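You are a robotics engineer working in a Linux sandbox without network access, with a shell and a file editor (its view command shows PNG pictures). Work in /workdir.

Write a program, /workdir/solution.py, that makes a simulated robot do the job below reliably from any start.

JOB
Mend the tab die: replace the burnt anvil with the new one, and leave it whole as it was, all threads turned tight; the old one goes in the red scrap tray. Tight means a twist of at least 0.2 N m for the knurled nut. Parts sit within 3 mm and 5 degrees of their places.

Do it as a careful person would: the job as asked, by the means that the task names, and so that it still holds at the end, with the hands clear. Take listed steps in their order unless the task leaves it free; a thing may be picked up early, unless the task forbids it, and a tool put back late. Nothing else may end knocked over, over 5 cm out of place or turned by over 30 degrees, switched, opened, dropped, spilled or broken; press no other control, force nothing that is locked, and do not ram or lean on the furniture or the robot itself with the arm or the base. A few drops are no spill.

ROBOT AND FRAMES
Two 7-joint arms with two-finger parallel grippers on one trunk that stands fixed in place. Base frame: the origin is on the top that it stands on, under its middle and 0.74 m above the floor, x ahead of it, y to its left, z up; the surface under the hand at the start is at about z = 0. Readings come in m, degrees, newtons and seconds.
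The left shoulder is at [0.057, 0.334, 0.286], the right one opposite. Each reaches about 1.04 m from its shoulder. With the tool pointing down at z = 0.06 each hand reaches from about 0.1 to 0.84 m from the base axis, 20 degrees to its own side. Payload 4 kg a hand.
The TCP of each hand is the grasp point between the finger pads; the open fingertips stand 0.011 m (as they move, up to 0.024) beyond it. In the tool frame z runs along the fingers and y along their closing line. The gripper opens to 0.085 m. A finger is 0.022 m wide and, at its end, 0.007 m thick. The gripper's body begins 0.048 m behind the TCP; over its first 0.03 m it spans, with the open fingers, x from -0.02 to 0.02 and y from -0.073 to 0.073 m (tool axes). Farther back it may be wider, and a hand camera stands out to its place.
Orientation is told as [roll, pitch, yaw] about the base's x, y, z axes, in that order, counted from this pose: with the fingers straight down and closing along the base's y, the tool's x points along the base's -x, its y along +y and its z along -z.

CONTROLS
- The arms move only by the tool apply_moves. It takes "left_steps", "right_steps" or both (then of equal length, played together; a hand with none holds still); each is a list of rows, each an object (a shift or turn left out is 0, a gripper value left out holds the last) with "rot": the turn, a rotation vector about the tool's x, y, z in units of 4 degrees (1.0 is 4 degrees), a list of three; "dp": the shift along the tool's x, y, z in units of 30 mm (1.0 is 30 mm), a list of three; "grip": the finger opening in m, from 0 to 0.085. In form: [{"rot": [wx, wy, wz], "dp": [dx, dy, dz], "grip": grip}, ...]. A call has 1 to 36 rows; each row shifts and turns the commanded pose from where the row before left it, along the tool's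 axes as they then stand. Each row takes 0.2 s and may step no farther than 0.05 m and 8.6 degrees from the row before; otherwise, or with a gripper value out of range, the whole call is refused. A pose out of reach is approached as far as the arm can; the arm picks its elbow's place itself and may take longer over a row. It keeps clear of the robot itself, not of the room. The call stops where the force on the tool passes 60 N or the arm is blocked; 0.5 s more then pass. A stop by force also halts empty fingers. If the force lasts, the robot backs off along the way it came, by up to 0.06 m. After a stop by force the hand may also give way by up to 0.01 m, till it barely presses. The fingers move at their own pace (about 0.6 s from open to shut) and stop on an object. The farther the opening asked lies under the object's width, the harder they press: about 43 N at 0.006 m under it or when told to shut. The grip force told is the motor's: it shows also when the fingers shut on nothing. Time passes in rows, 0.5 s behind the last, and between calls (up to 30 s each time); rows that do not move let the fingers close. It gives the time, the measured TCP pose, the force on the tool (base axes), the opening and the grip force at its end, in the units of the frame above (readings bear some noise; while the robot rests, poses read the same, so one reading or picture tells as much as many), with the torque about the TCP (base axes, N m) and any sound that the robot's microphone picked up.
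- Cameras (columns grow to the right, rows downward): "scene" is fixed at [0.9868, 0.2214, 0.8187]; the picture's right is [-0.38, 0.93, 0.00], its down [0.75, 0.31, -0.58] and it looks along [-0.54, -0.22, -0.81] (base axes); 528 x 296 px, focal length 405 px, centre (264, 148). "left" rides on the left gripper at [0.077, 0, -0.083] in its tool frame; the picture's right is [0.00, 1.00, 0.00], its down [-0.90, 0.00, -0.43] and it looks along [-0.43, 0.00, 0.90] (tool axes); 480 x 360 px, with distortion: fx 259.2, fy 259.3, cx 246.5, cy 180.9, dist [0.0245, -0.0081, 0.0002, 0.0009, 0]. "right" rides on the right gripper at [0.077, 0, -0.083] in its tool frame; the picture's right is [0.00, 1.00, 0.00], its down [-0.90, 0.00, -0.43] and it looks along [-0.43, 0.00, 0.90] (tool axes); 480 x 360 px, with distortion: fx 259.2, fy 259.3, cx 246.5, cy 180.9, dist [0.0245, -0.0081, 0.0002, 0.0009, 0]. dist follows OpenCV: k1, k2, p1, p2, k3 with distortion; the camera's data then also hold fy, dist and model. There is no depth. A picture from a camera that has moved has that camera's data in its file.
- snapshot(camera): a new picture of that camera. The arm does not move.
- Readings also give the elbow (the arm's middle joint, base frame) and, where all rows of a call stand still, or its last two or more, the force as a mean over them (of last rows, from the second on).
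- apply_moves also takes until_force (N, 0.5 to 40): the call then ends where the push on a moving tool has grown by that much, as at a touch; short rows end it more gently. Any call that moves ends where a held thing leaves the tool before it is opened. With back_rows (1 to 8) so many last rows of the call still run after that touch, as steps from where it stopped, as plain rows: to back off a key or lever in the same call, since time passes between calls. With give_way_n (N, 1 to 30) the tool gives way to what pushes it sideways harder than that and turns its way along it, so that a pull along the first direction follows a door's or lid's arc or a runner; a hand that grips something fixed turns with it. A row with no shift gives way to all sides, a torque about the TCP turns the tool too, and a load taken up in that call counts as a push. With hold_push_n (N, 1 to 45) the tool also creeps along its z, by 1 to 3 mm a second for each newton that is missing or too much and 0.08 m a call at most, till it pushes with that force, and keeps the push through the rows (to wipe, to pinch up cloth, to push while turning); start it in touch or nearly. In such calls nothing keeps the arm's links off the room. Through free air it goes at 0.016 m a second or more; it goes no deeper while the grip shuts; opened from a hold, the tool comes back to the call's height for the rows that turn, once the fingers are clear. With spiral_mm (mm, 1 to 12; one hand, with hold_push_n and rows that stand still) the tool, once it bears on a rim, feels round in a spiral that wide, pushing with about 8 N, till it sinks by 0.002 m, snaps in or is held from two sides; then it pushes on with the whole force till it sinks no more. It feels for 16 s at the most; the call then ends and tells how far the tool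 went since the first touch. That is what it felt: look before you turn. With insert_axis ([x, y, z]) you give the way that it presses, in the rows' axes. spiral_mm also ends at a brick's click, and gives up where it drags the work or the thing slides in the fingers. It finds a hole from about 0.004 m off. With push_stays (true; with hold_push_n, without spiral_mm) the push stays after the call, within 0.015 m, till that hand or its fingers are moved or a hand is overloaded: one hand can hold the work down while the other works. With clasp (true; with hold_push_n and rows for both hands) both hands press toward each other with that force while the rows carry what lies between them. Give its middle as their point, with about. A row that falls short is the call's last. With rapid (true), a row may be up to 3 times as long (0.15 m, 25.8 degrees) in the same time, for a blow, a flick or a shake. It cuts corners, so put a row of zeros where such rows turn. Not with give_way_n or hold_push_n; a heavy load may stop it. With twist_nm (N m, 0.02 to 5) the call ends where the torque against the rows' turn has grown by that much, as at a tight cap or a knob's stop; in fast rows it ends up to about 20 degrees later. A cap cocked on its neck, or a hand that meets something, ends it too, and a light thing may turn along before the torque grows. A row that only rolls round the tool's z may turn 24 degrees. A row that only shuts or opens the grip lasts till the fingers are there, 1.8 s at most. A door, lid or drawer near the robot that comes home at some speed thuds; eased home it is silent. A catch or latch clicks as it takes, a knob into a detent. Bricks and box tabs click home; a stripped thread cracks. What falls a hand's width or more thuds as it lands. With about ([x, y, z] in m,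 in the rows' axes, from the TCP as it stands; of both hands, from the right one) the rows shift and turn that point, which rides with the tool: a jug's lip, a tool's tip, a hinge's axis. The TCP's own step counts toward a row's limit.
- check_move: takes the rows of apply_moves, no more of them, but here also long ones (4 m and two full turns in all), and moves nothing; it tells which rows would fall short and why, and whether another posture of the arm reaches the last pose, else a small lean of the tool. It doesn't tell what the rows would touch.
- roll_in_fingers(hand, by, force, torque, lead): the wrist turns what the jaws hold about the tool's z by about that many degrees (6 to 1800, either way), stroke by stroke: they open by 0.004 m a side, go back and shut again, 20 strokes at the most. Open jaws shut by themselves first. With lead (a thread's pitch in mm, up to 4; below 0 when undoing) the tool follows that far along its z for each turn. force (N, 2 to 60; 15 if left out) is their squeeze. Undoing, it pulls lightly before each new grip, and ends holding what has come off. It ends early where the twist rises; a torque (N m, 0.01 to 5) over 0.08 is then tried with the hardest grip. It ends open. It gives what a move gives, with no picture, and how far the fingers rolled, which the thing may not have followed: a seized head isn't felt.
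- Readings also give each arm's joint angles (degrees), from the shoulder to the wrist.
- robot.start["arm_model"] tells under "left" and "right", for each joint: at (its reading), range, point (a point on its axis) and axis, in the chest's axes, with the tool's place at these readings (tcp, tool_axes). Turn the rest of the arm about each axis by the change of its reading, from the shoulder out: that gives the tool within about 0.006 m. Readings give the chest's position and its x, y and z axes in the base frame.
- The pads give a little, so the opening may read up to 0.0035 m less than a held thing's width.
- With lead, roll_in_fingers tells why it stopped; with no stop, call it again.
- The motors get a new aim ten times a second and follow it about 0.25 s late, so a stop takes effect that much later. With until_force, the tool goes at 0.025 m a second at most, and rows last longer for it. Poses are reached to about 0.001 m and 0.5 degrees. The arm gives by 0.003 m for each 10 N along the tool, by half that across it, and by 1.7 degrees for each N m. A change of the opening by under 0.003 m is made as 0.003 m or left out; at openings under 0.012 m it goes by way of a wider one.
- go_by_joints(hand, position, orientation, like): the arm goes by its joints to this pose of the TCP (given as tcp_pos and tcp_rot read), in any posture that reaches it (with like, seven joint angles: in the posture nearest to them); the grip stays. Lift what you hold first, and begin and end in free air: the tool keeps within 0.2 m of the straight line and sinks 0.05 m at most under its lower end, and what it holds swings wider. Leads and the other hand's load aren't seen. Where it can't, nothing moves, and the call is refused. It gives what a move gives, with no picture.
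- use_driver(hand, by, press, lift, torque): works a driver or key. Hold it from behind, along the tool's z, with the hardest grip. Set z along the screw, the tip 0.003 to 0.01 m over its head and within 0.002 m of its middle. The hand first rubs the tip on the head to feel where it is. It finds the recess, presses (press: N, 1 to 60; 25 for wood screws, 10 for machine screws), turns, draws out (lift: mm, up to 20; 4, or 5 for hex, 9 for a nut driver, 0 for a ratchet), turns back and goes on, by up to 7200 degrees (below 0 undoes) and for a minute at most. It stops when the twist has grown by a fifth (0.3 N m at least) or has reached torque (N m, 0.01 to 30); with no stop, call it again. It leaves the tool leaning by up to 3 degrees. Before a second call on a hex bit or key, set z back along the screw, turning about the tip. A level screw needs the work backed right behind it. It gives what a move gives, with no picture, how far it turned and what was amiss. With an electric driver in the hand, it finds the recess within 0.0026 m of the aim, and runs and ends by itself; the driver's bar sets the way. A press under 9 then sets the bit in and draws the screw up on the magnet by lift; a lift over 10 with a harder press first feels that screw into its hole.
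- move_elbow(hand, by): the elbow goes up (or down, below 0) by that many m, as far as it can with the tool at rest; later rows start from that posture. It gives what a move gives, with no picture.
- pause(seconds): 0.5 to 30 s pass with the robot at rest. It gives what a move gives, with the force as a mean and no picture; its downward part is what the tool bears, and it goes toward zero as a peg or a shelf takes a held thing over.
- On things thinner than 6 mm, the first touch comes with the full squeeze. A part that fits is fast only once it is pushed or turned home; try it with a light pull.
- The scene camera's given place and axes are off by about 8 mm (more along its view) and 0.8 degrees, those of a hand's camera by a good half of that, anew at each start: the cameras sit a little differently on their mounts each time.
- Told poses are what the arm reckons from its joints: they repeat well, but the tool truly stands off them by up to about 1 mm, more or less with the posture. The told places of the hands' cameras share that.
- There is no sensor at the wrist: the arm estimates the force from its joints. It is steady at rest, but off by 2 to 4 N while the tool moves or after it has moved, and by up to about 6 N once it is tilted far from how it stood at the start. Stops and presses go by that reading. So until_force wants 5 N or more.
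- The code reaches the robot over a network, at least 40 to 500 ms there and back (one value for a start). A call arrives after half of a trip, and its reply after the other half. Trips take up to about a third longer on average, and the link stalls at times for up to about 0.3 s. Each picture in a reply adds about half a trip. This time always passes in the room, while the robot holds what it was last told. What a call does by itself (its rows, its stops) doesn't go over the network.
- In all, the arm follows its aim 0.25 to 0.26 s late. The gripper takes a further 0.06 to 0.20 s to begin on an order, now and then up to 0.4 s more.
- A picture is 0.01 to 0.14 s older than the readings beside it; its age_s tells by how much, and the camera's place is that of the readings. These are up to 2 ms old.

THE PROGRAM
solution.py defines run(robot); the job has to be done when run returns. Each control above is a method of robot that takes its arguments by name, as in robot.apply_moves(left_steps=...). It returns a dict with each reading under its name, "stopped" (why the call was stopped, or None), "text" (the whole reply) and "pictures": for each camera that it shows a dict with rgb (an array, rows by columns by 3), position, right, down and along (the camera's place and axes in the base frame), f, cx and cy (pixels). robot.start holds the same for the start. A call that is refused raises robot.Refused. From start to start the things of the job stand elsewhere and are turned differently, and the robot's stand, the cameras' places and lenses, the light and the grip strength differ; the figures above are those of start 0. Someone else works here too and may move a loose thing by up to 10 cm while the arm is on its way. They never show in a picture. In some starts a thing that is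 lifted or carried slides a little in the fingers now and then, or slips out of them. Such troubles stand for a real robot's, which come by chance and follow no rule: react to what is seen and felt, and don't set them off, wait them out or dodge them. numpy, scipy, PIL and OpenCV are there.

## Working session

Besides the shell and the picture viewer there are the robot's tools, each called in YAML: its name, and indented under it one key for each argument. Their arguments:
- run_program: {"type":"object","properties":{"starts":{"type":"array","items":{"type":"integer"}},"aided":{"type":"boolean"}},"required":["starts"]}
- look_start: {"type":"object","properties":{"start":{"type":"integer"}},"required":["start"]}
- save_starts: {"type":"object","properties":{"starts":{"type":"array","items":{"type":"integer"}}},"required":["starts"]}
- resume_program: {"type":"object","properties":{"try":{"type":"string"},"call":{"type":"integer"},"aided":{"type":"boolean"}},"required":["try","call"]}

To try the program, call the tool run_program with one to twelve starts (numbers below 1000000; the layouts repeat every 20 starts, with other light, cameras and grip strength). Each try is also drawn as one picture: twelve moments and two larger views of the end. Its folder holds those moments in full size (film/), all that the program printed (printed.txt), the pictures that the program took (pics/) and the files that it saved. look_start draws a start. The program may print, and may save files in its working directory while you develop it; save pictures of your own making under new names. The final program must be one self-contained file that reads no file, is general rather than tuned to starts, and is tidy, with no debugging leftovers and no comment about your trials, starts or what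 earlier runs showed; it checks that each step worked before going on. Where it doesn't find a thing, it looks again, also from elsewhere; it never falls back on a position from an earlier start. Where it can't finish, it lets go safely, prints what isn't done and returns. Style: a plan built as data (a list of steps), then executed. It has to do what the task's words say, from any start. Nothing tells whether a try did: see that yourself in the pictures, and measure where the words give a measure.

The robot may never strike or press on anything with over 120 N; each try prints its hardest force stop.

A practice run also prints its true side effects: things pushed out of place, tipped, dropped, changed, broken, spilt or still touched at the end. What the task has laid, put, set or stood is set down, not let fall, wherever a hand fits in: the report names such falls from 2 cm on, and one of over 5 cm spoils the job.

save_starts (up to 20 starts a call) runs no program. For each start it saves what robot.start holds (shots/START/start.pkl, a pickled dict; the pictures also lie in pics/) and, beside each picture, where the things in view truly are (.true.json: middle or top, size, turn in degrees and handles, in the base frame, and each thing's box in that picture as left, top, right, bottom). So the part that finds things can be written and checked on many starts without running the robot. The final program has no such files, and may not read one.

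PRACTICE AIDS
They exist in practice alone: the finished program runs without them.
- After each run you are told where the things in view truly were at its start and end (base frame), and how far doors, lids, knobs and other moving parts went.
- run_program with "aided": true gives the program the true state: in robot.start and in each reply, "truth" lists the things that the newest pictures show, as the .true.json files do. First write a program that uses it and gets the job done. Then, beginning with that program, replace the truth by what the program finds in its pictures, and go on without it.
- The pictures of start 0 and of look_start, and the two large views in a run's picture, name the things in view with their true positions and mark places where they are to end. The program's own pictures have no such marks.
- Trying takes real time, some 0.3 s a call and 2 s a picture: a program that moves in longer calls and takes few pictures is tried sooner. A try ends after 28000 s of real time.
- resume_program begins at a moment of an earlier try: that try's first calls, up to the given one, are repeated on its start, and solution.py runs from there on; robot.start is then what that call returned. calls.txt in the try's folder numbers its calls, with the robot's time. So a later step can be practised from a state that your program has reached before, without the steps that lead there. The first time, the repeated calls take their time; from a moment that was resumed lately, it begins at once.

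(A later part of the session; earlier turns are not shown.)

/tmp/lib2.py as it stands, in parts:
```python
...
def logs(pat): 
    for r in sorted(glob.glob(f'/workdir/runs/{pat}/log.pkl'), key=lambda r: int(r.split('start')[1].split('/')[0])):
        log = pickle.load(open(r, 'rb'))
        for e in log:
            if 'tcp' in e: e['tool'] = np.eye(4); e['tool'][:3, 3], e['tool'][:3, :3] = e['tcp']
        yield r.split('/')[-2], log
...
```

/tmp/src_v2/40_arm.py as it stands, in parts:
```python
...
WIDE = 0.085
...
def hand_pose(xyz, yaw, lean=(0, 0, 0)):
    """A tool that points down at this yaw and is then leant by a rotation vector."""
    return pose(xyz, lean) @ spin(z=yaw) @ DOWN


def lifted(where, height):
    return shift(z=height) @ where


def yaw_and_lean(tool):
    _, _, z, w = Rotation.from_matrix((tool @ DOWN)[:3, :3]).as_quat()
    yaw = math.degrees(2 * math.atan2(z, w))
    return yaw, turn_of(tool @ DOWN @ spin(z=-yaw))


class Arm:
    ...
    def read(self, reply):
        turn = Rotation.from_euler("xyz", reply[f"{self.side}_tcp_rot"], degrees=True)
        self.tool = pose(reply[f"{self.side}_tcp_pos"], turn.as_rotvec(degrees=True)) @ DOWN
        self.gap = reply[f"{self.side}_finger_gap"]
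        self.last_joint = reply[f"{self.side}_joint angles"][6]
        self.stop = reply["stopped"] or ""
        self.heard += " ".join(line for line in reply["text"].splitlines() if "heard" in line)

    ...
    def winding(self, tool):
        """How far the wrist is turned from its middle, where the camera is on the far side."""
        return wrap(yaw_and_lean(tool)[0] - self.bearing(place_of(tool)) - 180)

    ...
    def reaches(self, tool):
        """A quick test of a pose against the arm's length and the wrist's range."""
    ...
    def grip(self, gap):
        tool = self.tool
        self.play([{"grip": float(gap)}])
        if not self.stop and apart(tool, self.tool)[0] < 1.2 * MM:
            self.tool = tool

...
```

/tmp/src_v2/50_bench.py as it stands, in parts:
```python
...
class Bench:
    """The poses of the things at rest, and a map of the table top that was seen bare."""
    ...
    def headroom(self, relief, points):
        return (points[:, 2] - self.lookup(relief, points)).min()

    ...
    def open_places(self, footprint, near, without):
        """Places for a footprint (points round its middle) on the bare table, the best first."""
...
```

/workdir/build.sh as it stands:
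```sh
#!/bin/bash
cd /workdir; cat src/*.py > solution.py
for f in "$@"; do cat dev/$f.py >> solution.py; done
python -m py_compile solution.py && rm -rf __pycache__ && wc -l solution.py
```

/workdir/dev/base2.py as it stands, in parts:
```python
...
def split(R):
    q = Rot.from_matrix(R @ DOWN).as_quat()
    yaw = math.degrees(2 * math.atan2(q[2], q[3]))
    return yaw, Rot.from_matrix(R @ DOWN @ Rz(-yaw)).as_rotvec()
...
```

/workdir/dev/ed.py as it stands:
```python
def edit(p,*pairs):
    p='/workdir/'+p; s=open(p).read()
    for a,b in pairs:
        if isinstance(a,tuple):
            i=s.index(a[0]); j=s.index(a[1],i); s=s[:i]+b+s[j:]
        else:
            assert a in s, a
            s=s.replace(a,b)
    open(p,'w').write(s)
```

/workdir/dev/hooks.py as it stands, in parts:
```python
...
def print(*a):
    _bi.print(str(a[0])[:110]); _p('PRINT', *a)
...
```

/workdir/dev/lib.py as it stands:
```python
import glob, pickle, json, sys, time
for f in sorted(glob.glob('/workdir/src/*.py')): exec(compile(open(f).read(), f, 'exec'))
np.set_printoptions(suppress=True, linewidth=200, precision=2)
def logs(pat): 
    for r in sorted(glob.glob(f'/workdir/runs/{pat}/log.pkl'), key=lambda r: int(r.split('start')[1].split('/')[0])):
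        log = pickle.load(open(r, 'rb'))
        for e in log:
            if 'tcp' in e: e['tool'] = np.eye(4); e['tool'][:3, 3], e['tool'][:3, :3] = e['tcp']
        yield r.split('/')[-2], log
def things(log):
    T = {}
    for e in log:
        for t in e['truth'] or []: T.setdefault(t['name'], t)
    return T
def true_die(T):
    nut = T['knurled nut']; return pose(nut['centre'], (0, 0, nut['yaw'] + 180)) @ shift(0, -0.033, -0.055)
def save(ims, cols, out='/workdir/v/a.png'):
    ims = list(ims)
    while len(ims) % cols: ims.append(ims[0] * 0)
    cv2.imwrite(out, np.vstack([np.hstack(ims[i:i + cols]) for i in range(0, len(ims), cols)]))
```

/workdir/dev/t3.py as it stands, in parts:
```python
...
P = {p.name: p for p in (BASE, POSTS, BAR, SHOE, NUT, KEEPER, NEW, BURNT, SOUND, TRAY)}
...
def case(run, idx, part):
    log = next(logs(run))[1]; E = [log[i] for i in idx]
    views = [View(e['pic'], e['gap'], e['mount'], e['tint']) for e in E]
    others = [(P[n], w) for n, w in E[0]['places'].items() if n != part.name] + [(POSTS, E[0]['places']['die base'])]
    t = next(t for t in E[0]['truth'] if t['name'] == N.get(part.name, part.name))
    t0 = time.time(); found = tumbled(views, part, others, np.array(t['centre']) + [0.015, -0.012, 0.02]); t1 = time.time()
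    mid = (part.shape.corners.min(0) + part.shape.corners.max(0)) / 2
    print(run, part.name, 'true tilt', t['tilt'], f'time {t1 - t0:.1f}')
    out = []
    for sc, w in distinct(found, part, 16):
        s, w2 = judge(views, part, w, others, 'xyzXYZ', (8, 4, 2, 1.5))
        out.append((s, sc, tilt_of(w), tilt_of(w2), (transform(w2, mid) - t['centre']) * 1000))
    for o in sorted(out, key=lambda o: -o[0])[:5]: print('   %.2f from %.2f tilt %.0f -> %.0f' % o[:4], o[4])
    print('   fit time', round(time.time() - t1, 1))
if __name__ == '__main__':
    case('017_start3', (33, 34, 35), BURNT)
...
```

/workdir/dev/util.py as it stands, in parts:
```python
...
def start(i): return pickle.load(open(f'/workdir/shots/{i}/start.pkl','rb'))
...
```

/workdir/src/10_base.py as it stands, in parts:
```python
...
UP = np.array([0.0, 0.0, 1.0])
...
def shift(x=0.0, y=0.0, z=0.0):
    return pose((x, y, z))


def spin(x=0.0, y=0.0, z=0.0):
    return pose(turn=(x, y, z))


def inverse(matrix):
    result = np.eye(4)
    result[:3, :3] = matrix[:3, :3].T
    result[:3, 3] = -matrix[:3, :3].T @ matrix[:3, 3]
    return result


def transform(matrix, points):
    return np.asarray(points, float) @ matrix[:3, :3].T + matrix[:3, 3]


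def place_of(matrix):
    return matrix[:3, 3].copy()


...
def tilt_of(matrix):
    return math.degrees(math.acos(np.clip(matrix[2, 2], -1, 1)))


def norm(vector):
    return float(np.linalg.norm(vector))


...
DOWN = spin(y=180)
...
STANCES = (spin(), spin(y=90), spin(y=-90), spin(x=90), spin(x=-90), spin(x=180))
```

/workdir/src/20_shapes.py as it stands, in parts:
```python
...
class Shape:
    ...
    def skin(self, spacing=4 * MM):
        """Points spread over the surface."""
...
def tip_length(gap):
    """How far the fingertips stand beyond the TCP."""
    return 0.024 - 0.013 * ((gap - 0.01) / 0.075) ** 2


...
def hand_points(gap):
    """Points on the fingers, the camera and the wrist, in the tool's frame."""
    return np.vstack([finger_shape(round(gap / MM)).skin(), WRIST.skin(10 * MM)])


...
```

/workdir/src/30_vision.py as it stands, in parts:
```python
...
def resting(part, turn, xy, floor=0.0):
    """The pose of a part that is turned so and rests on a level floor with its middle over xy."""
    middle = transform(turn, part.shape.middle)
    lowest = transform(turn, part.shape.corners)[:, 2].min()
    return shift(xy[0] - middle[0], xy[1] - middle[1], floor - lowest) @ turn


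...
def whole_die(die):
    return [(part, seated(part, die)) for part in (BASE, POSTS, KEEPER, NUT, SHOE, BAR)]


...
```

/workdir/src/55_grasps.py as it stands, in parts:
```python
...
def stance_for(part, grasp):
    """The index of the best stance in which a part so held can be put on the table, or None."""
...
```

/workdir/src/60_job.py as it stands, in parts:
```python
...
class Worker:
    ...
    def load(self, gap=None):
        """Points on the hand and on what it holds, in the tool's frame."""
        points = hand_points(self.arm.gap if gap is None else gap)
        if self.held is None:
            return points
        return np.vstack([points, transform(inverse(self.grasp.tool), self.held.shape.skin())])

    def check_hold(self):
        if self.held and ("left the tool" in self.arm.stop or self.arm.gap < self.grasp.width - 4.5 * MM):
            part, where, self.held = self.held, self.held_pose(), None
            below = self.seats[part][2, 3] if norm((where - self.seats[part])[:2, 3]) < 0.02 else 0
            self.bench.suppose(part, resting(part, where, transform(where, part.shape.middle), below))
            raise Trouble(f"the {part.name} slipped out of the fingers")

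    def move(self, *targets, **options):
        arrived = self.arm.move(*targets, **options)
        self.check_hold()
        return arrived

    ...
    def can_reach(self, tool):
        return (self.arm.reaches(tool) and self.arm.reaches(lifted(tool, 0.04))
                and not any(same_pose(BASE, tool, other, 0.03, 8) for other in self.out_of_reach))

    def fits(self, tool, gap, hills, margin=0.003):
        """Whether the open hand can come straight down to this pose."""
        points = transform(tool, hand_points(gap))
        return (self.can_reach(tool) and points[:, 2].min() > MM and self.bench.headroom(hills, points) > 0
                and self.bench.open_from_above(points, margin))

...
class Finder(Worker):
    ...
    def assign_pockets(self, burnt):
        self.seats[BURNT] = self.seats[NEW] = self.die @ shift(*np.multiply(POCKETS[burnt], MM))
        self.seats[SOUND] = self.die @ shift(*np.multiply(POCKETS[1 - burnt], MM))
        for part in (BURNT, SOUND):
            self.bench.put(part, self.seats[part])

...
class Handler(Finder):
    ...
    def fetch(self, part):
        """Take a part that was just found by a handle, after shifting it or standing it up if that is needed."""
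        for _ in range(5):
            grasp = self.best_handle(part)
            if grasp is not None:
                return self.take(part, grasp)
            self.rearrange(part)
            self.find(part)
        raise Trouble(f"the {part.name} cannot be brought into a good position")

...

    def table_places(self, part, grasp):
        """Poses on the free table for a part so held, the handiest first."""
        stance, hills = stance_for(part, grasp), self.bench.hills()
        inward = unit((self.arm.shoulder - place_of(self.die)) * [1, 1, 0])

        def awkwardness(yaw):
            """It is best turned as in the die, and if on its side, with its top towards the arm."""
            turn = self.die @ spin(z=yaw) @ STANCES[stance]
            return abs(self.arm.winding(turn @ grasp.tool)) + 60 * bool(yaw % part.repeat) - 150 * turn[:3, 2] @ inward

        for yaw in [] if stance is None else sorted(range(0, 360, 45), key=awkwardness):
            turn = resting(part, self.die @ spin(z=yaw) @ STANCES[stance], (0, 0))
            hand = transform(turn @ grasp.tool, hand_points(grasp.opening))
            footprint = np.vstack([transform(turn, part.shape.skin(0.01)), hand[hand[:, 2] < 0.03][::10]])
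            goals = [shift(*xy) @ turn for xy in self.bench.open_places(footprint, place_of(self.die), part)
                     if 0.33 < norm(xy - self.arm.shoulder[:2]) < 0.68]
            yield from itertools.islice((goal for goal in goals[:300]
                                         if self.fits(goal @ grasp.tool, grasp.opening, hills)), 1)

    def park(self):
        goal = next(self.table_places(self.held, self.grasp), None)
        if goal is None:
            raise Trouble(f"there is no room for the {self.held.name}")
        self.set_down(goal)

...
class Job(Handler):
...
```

```bash
cd /workdir; cat > dev/t4.py <<'EOF'
exec(open('/workdir/dev/t3.py').read().split("if __name__")[0])
class FakeArm(Arm):
    def __init__(s):
        s.side='left'; s.sign=1; s.shoulder=np.array([0.057,0.334,0.286]); s.gap=0.085
    def can_follow(s, t): return True
def plan(run, i, part, where):
    e = next(logs(run))[1][i]
    job = Job(None); job.arm = FakeArm(); job.die = e['places']['die base']; job.bench = Bench(place_of(job.die)); job.bench.bare[:] = 1
    job.seats = dict(whole_die(job.die)); job.assign_pockets(0)
    for n, w in e['places'].items(): job.bench.put(P[n], w)
    job.bench.put(POSTS, job.die); job.bench.put(part, job.die @ where)
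    def take(p, g):
        w = job.bench.places.pop(p); t = inverse(job.die) @ w @ g.tool
        print('  take width %.1f slack %.0f lean %.0f' % (g.width * 1000, g.slack * 1000, tilt_of(t @ DOWN)), 'tips in part', (transform(g.tool, [0, 0, tip_length(g.width)]) * 1000).round(), end=''); job.g = g
    def down(goal):
        print(' -> up', goal[2, :3].round(), 'lean', round(tilt_of(goal @ job.g.tool @ DOWN)), place_of(goal), '%.1f s' % (time.time() - t0)); job.bench.put(part, goal)
    job.take = take; job.set_down = down; job.find = lambda p: None
    t0 = time.time()
    try: job.fetch(part); print(' done')
    except Trouble as t: print('  ', t)
if __name__ == '__main__':
  for part in (BAR, SHOE, NUT, BURNT):
    for st, yaw in ((3, 20), (4, 100), (5, 0), (5, 70), (1, 200)):
        print(part.name, st, yaw); plan('018_start0', 30, part, resting(part, spin(z=yaw) @ STANCES[st], (-0.13, -0.13)))
EOF
python dev/t4.py
```

```text
stop bar 3 20
  take width 14.0 slack 16 lean 30 tips in part [-4. -1.  7.] -> up [1. 0. 0.] lean 60 [0.49 0.23 0.07] 1.6 s
  take width 22.0 slack 16 lean 36 tips in part [-11.  -0.   2.] -> up [1. 0. 0.] lean 36 [ 0.51 -0.08  0.07] 8.4 s
  take width 22.0 slack 16 lean 30 tips in part [-11.  -0.  11.] -> up [0. 0. 1.] lean 60 [ 0.52 -0.16  0.  ] 16.9 s
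  take width 22.0 slack 16 lean 0 tips in part [0. 0. 2.] done
stop bar 4 100
  take width 14.0 slack 16 lean 30 tips in part [-4.  1.  7.] -> up [1. 0. 0.] lean 60 [0.28 0.04 0.07] 1.0 s
  take width 22.0 slack 16 lean 30 tips in part [-11.  -0.  11.] -> up [0. 0. 1.] lean 60 [ 0.55 -0.13  0.  ] 7.8 s
  take width 22.0 slack 16 lean 0 tips in part [0. 0. 2.] done
stop bar 5 0
  take width 22.0 slack 16 lean 30 tips in part [-4. -0.  8.] -> up [1. 0. 0.] lean 60 [ 0.31 -0.05  0.07] 1.2 s
  take width 22.0 slack 16 lean 30 tips in part [-11.   0.  11.] -> up [0. 0. 1.] lean 60 [ 0.55 -0.13  0.  ] 6.9 s
  take width 22.0 slack 16 lean 0 tips in part [0. 0. 2.] done
stop bar 5 70
  take width 22.0 slack 16 lean 30 tips in part [-4. -0.  8.] -> up [1. 0. 0.] lean 60 [ 0.24 -0.07  0.07] 2.0 s
  take width 22.0 slack 16 lean 30 tips in part [-11.   0.  11.] -> up [0. 0. 1.] lean 60 [ 0.55 -0.13  0.  ] 8.0 s
  take width 22.0 slack 16 lean 0 tips in part [0. 0. 2.] done
stop bar 1 200
  take width 22.0 slack 16 lean 30 tips in part [11. -0. 11.] -> up [0. 0. 1.] lean 60 [ 0.31 -0.04  0.  ] 3.9 s
  take width 22.0 slack 16 lean 0 tips in part [-0.  0.  2.] done
upper shoe 3 20
  take width 24.0 slack 16 lean 30 tips in part [-9. -9. 14.] -> up [1. 0. 0.] lean 60 [0.52 0.14 0.07] 2.2 s
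  take width 48.0 slack 16 lean 36 tips in part [-11.  -0.  15.] -> up [0. 0. 1.] lean 54 [0.55 0.2  0.  ] 13.2 s
  take width 48.0 slack 16 lean 0 tips in part [ 0.  0. 14.] done
upper shoe 4 100
  take width 13.5 slack 16 lean 30 tips in part [  4. -13.  19.] -> up [1. 0. 0.] lean 60 [0.44 0.22 0.07] 0.9 s
  take width 48.0 slack 16 lean 54 tips in part [-7. -0. 29.] -> up [1. 0. 0.] lean 54 [ 0.35 -0.07  0.07] 7.6 s
  take width 48.0 slack 16 lean 36 tips in part [-11.  -0.  15.] -> up [0. 0. 1.] lean 54 [0.52 0.19 0.  ] 16.7 s
  take width 48.0 slack 16 lean 0 tips in part [ 0.  0. 14.] done
upper shoe 5 0
  take width 48.0 slack 16 lean 30 tips in part [-5.  0. 22.] -> up [1. 0. 0.] lean 60 [ 0.32 -0.05  0.07] 1.4 s
  take width 48.0 slack 16 lean 36 tips in part [-11.  -0.  15.] -> up [0. 0. 1.] lean 54 [0.52 0.19 0.  ] 9.3 s
  take width 48.0 slack 16 lean 0 tips in part [ 0.  0. 14.] done
upper shoe 5 70
  take width 48.0 slack 16 lean 30 tips in part [-5. -0. 22.] -> up [1. 0. 0.] lean 60 [0.4  0.2  0.07] 2.1 s
  take width 48.0 slack 16 lean 54 tips in part [-7. -0. 29.] -> up [1. 0. 0.] lean 54 [ 0.37 -0.05  0.07] 10.5 s
  take width 48.0 slack 16 lean 36 tips in part [-11.  -0.  15.] -> up [0. 0. 1.] lean 54 [0.52 0.19 0.  ] 19.6 s
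  take width 48.0 slack 16 lean 0 tips in part [ 0.  0. 14.] done
upper shoe 1 200
  take width 48.0 slack 16 lean 36 tips in part [11. -0. 15.] -> up [0. 0. 1.] lean 54 [0.53 0.17 0.  ] 6.8 s
  take width 48.0 slack 16 lean 0 tips in part [-0.  0. 14.] done
knurled nut 3 20
  take width 25.4 slack 16 lean 30 tips in part [ 0. -7. 13.] -> up [0. 0. 1.] lean 60 [0.68 0.11 0.  ] 1.7 s
  take width 26.0 slack 16 lean 0 tips in part [-0.  0.  3.] done
knurled nut 4 100
  take width 25.4 slack 16 lean 30 tips in part [ 0.  7. 13.] -> up [0. 0. 1.] lean 60 [0.68 0.11 0.  ] 2.1 s
  take width 26.0 slack 16 lean 0 tips in part [ 0. -0.  3.] done
knurled nut 5 0
  take width 25.4 slack 16 lean 54 tips in part [4. 0. 5.] -> up [-1.  0.  0.] lean 36 [ 0.34 -0.04  0.01] 1.6 s
  take width 14.0 slack 16 lean 0 tips in part [10. -0.  7.] -> up [-1.  0.  0.] lean 0 [ 0.51 -0.05  0.01] 5.4 s
  take width 14.0 slack 16 lean 0 tips in part [10. -0.  7.] -> up [-1.  0.  0.] lean 0 [ 0.51 -0.05  0.01] 10.6 s
  take width 14.0 slack 16 lean 0 tips in part [10. -0.  7.] -> up [-1.  0.  0.] lean 0 [ 0.51 -0.05  0.01] 15.5 s
  take width 14.0 slack 16 lean 0 tips in part [10. -0.  7.] -> up [-1.  0.  0.] lean 0 [ 0.51 -0.05  0.01] 20.4 s
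   the knurled nut cannot be brought into a good position
knurled nut 5 70
  take width 25.4 slack 16 lean 54 tips in part [-0.  4.  5.] -> up [ 0. -1.  0.] lean 36 [ 0.34 -0.04  0.01] 2.1 s
  take width 14.0 slack 16 lean 30 tips in part [2. 3. 7.] -> up [-1.  0.  0.] lean 60 [0.67 0.07 0.01] 5.7 s
  take width 25.4 slack 16 lean 30 tips in part [ 6.  0. 13.] -> up [0. 0. 1.] lean 60 [ 0.35 -0.13  0.  ] 9.2 s
  take width 26.0 slack 16 lean 0 tips in part [-0.  0.  3.] done
knurled nut 1 200
  take width 25.4 slack 16 lean 30 tips in part [ 7. -0. 13.] -> up [0. 0. 1.] lean 60 [0.68 0.11 0.  ] 1.7 s
  take width 26.0 slack 16 lean 0 tips in part [-0. -0.  3.] done
burnt anvil 3 20
  take width 14.0 slack 16 lean 30 tips in part [ 0. -0. 11.] -> up [0. 0. 1.] lean 60 [0.64 0.17 0.  ] 1.5 s
  take width 12.0 slack 16 lean 0 tips in part [-0.  0. 18.] done
burnt anvil 4 100
  take width 14.0 slack 16 lean 30 tips in part [-0.  0. 11.] -> up [0. 0. 1.] lean 60 [0.64 0.17 0.  ] 2.3 s
  take width 12.0 slack 16 lean 0 tips in part [ 0.  0. 18.] done
burnt anvil 5 0
  take width 20.0 slack 16 lean 30 tips in part [ 4. -0. 12.] -> up [1. 0. 0.] lean 60 [ 0.3  -0.07  0.01] 1.6 s
  take width 20.0 slack 16 lean 30 tips in part [-0. -0. 11.] -> up [0. 0. 1.] lean 60 [ 0.37 -0.04  0.  ] 3.1 s
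  take width 12.0 slack 16 lean 0 tips in part [ 0.  0. 18.] done
burnt anvil 5 70
  take width 20.0 slack 16 lean 30 tips in part [-4. -0. 12.] -> up [-1.  0.  0.] lean 60 [ 0.25 -0.07  0.01] 3.2 s
  take width 20.0 slack 16 lean 30 tips in part [ 0.  0. 11.] -> up [0. 0. 1.] lean 60 [ 0.37 -0.04  0.  ] 5.3 s
  take width 12.0 slack 16 lean 0 tips in part [-0.  0. 18.] done
burnt anvil 1 200
  take width 20.0 slack 16 lean 30 tips in part [ 0. -0. 11.] -> up [0. 0. 1.] lean 60 [ 0.37 -0.04  0.  ] 2.4 s
  take width 12.0 slack 16 lean 0 tips in part [-0.  0. 18.] done
```

```bash
cd /workdir; cat > /tmp/e3.py <<'EOF'
exec(open('/workdir/dev/ed.py').read())
edit('src/60_job.py',
 (('    def table_places(self', '    def park(self'), '''    def table_places(self, part, grasp):
        """Poses on the free table for a part so held, the handiest first: it is best turned as in the die."""
        stance, hills = stance_for(part, grasp), self.bench.hills()
        turns = {yaw: resting(part, self.die @ spin(z=yaw) @ STANCES[stance], (0, 0))
                 for yaw in range(0, 360, 45) if stance is not None}
        for yaw in sorted(turns, key=lambda yaw: abs(self.arm.winding(turns[yaw] @ grasp.tool))
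                          + 60 * bool(yaw % part.repeat)):
            hand = transform(turns[yaw] @ grasp.tool, hand_points(grasp.opening))
            footprint = np.vstack([transform(turns[yaw], part.shape.skin(0.01)), hand[hand[:, 2] < 0.03][::10]])
            goals = [shift(*xy) @ turns[yaw] for xy in self.bench.open_places(footprint, place_of(self.die), part)
                     if 0.33 < norm(xy - self.arm.shoulder[:2]) < 0.68]
            yield from itertools.islice((goal for goal in goals[:300] if self.can_be_righted(goal)
                                         and self.fits(goal @ grasp.tool, grasp.opening, hills)), 1)

    def can_be_righted(self, where):
        """Whether a part so posed is upright, or the hand can lean over its top to stand it up."""
        top = where[:3, 2]
        yaw, lean = math.degrees(math.atan2(top[1], top[0])), 36 * np.cross(UP, top)
        return top[2] > 0.9 or any(self.can_reach(hand_pose(place_of(where), yaw + turn, lean)) for turn in (0, 180))

'''),
 ('for _ in range(5):\n            grasp', 'for _ in range(6):\n            grasp'),
)
EOF
python /tmp/e3.py; python dev/t4.py | cut -c1-130 | grep -v done | awk '{print}' | sed -e 's/slack 16//' -e 's/tips in part \[[^]]*\]//' | tr -s ' ' | head -70
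cat > dev/drops.py <<'EOF'

# ---- practice drops (not part of the final program) ----
_hover = Job.hover
_DROPS = {}
def _drop_hover(self, target, *a, **k):
    if not _DROPS:
        rng = _DROPS['rng'] = np.random.default_rng(int(abs(self.robot.start['pictures']['scene']['position'][0]) * 1e6) + SEED)
        for i in rng.choice(len(DROP_STEPS), DROP_COUNT, replace=False): _DROPS[DROP_STEPS[i]] = rng.choice(DROP_MODES)
        _p('DROPS', {k: str(v) for k, v in _DROPS.items() if k != 'rng'})
    mode = _DROPS.pop(_J['tag'], None) if self.held else None
    if mode is None: return _hover(self, target, *a, **k)
    rng = _DROPS['rng']
    if mode == 'die':
        t = self.arm.tool.copy(); t[:3, 3] = transform(self.die, [rng.uniform(-0.09, 0.09), rng.uniform(-0.06, 0.07), 0.03])
        _hover(self, t)
    else:
        goal = next(self.table_places(self.held, self.grasp)); base = lifted(goal @ self.grasp.tool, 0.2); _hover(self, base)
        relief = self.bench.relief()
        for _ in range(200):
            axis = base[:3, 0] * rng.choice([-1, 1]) if self.held in (BAR, SHOE) else transform(spin(z=rng.uniform(0, 360)), [1, 0, 0])
            yaw, _l = yaw_and_lean(base); t = hand_pose(place_of(base), yaw, axis * rng.uniform(55, 105 - _ / 5))
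            low = lifted(t, 0.02 - self.bench.headroom(relief, transform(t, self.load(WIDE))))
            if self.arm.reaches(low) and self.arm.can_follow([t, low]): self.move(t, low); break
    _p('DROP', mode, self.held.name, place_of(self.arm.tool) * 1000, round(tilt_of(self.arm.tool @ DOWN)))
    self.arm.grip(min(WIDE, self.grasp.width + 0.024)); self.arm.stop = 'left the tool'; self.check_hold()
Job.hover = _drop_hover
EOF
cat > dev/d1.py <<'EOF'
SEED, DROP_COUNT, DROP_MODES = 1, 2, ['tumble', 'tumble', 'die']
DROP_STEPS = ['take off the stop bar', 'take off the upper shoe', 'undo the knurled nut', 'turn the knurled nut tight', 'put back the upper shoe', 'press the stop bar home']
EOF
./build.sh hooks drops d1
```

```text
stop bar 3 20
 take width 14.0 lean 30 -> up [1. 0. 0.] lean 60 [0.27 0.04 0.07] 1.3 s
 take width 22.0 lean 30 -> up [0. 0. 1.] lean 60 [0.62 0.22 0. ] 6.7 s
stop bar 4 100
 take width 14.0 lean 30 -> up [1. 0. 0.] lean 60 [0.28 0.04 0.07] 0.9 s
 take width 22.0 lean 30 -> up [0. 0. 1.] lean 60 [0.62 0.22 0. ] 7.2 s
stop bar 5 0
 take width 22.0 lean 30 -> up [1. 0. 0.] lean 60 [ 0.37 -0.03 0.07] 1.1 s
 take width 22.0 lean 30 -> up [0. 0. 1.] lean 60 [ 0.31 -0.05 0. ] 6.2 s
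stop bar 5 70
 take width 22.0 lean 30 -> up [1. 0. 0.] lean 60 [0.31 0.03 0.07] 2.1 s
 take width 22.0 lean 30 -> up [0. 0. 1.] lean 60 [0.62 0.22 0. ] 9.5 s
stop bar 1 200
 take width 22.0 lean 30 -> up [0. 0. 1.] lean 60 [ 0.32 -0.08 0. ] 3.9 s
upper shoe 3 20
 take width 24.0 lean 30 -> up [1. 0. 0.] lean 60 [0.52 0.14 0.07] 2.2 s
 take width 48.0 lean 36 -> up [0. 0. 1.] lean 54 [0.5 0.19 0. ] 13.6 s
upper shoe 4 100
 take width 13.5 lean 30 -> up [1. 0. 0.] lean 60 [0.59 0.22 0.07] 0.9 s
 take width 48.0 lean 54 -> up [0. 0. 1.] lean 36 [ 0.34 -0.05 0. ] 9.1 s
upper shoe 5 0
 take width 48.0 lean 30 -> up [1. 0. 0.] lean 60 [0.5 0.15 0.07] 1.4 s
 take width 48.0 lean 54 -> up [0. 0. 1.] lean 36 [ 0.34 -0.05 0. ] 13.6 s
upper shoe 5 70
 take width 48.0 lean 30 -> up [1. 0. 0.] lean 60 [0.5 0.23 0.07] 2.2 s
 take width 48.0 lean 36 -> up [0. 0. 1.] lean 54 [ 0.32 -0.05 0. ] 9.3 s
upper shoe 1 200
 take width 48.0 lean 36 -> up [0. 0. 1.] lean 54 [0.5 0.19 0. ] 7.6 s
knurled nut 3 20
 take width 25.4 lean 30 -> up [0. 0. 1.] lean 60 [0.67 0.07 0. ] 1.9 s
knurled nut 4 100
 take width 25.4 lean 30 -> up [0. 0. 1.] lean 60 [0.67 0.07 0. ] 2.4 s
knurled nut 5 0
 take width 25.4 lean 54 -> up [-1. 0. 0.] lean 36 [ 0.35 -0.03 0.01] 1.7 s
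 take width 25.4 lean 30 -> up [0. 0. 1.] lean 60 [0.67 0.07 0. ] 5.5 s
knurled nut 5 70
 take width 25.4 lean 54 -> up [ 0. -1. 0.] lean 36 [ 0.35 -0.03 0.01] 2.0 s
 take width 25.4 lean 30 -> up [0. 0. 1.] lean 60 [0.67 0.07 0. ] 6.0 s
knurled nut 1 200
 take width 25.4 lean 30 -> up [0. 0. 1.] lean 60 [0.67 0.07 0. ] 1.6 s
burnt anvil 3 20
 take width 14.0 lean 30 -> up [0. 0. 1.] lean 60 [0.64 0.17 0. ] 1.5 s
burnt anvil 4 100
 take width 14.0 lean 30 -> up [0. 0. 1.] lean 60 [0.64 0.17 0. ] 2.5 s
burnt anvil 5 0
 take width 20.0 lean 30 -> up [1. 0. 0.] lean 60 [0.64 0.18 0.01] 1.5 s
 take width 20.0 lean 30 -> up [0. 0. 1.] lean 60 [0.64 0.17 0. ] 3.6 s
burnt anvil 5 70
 take width 20.0 lean 30 -> up [-1. 0. 0.] lean 60 [0.64 0.18 0.01] 4.0 s
 take width 20.0 lean 30 -> up [0. 0. 1.] lean 60 [0.64 0.17 0. ] 6.2 s
burnt anvil 1 200
 take width 20.0 lean 30 -> up [0. 0. 1.] lean 60 [0.64 0.17 0. ] 2.4 s
1649 solution.py
```

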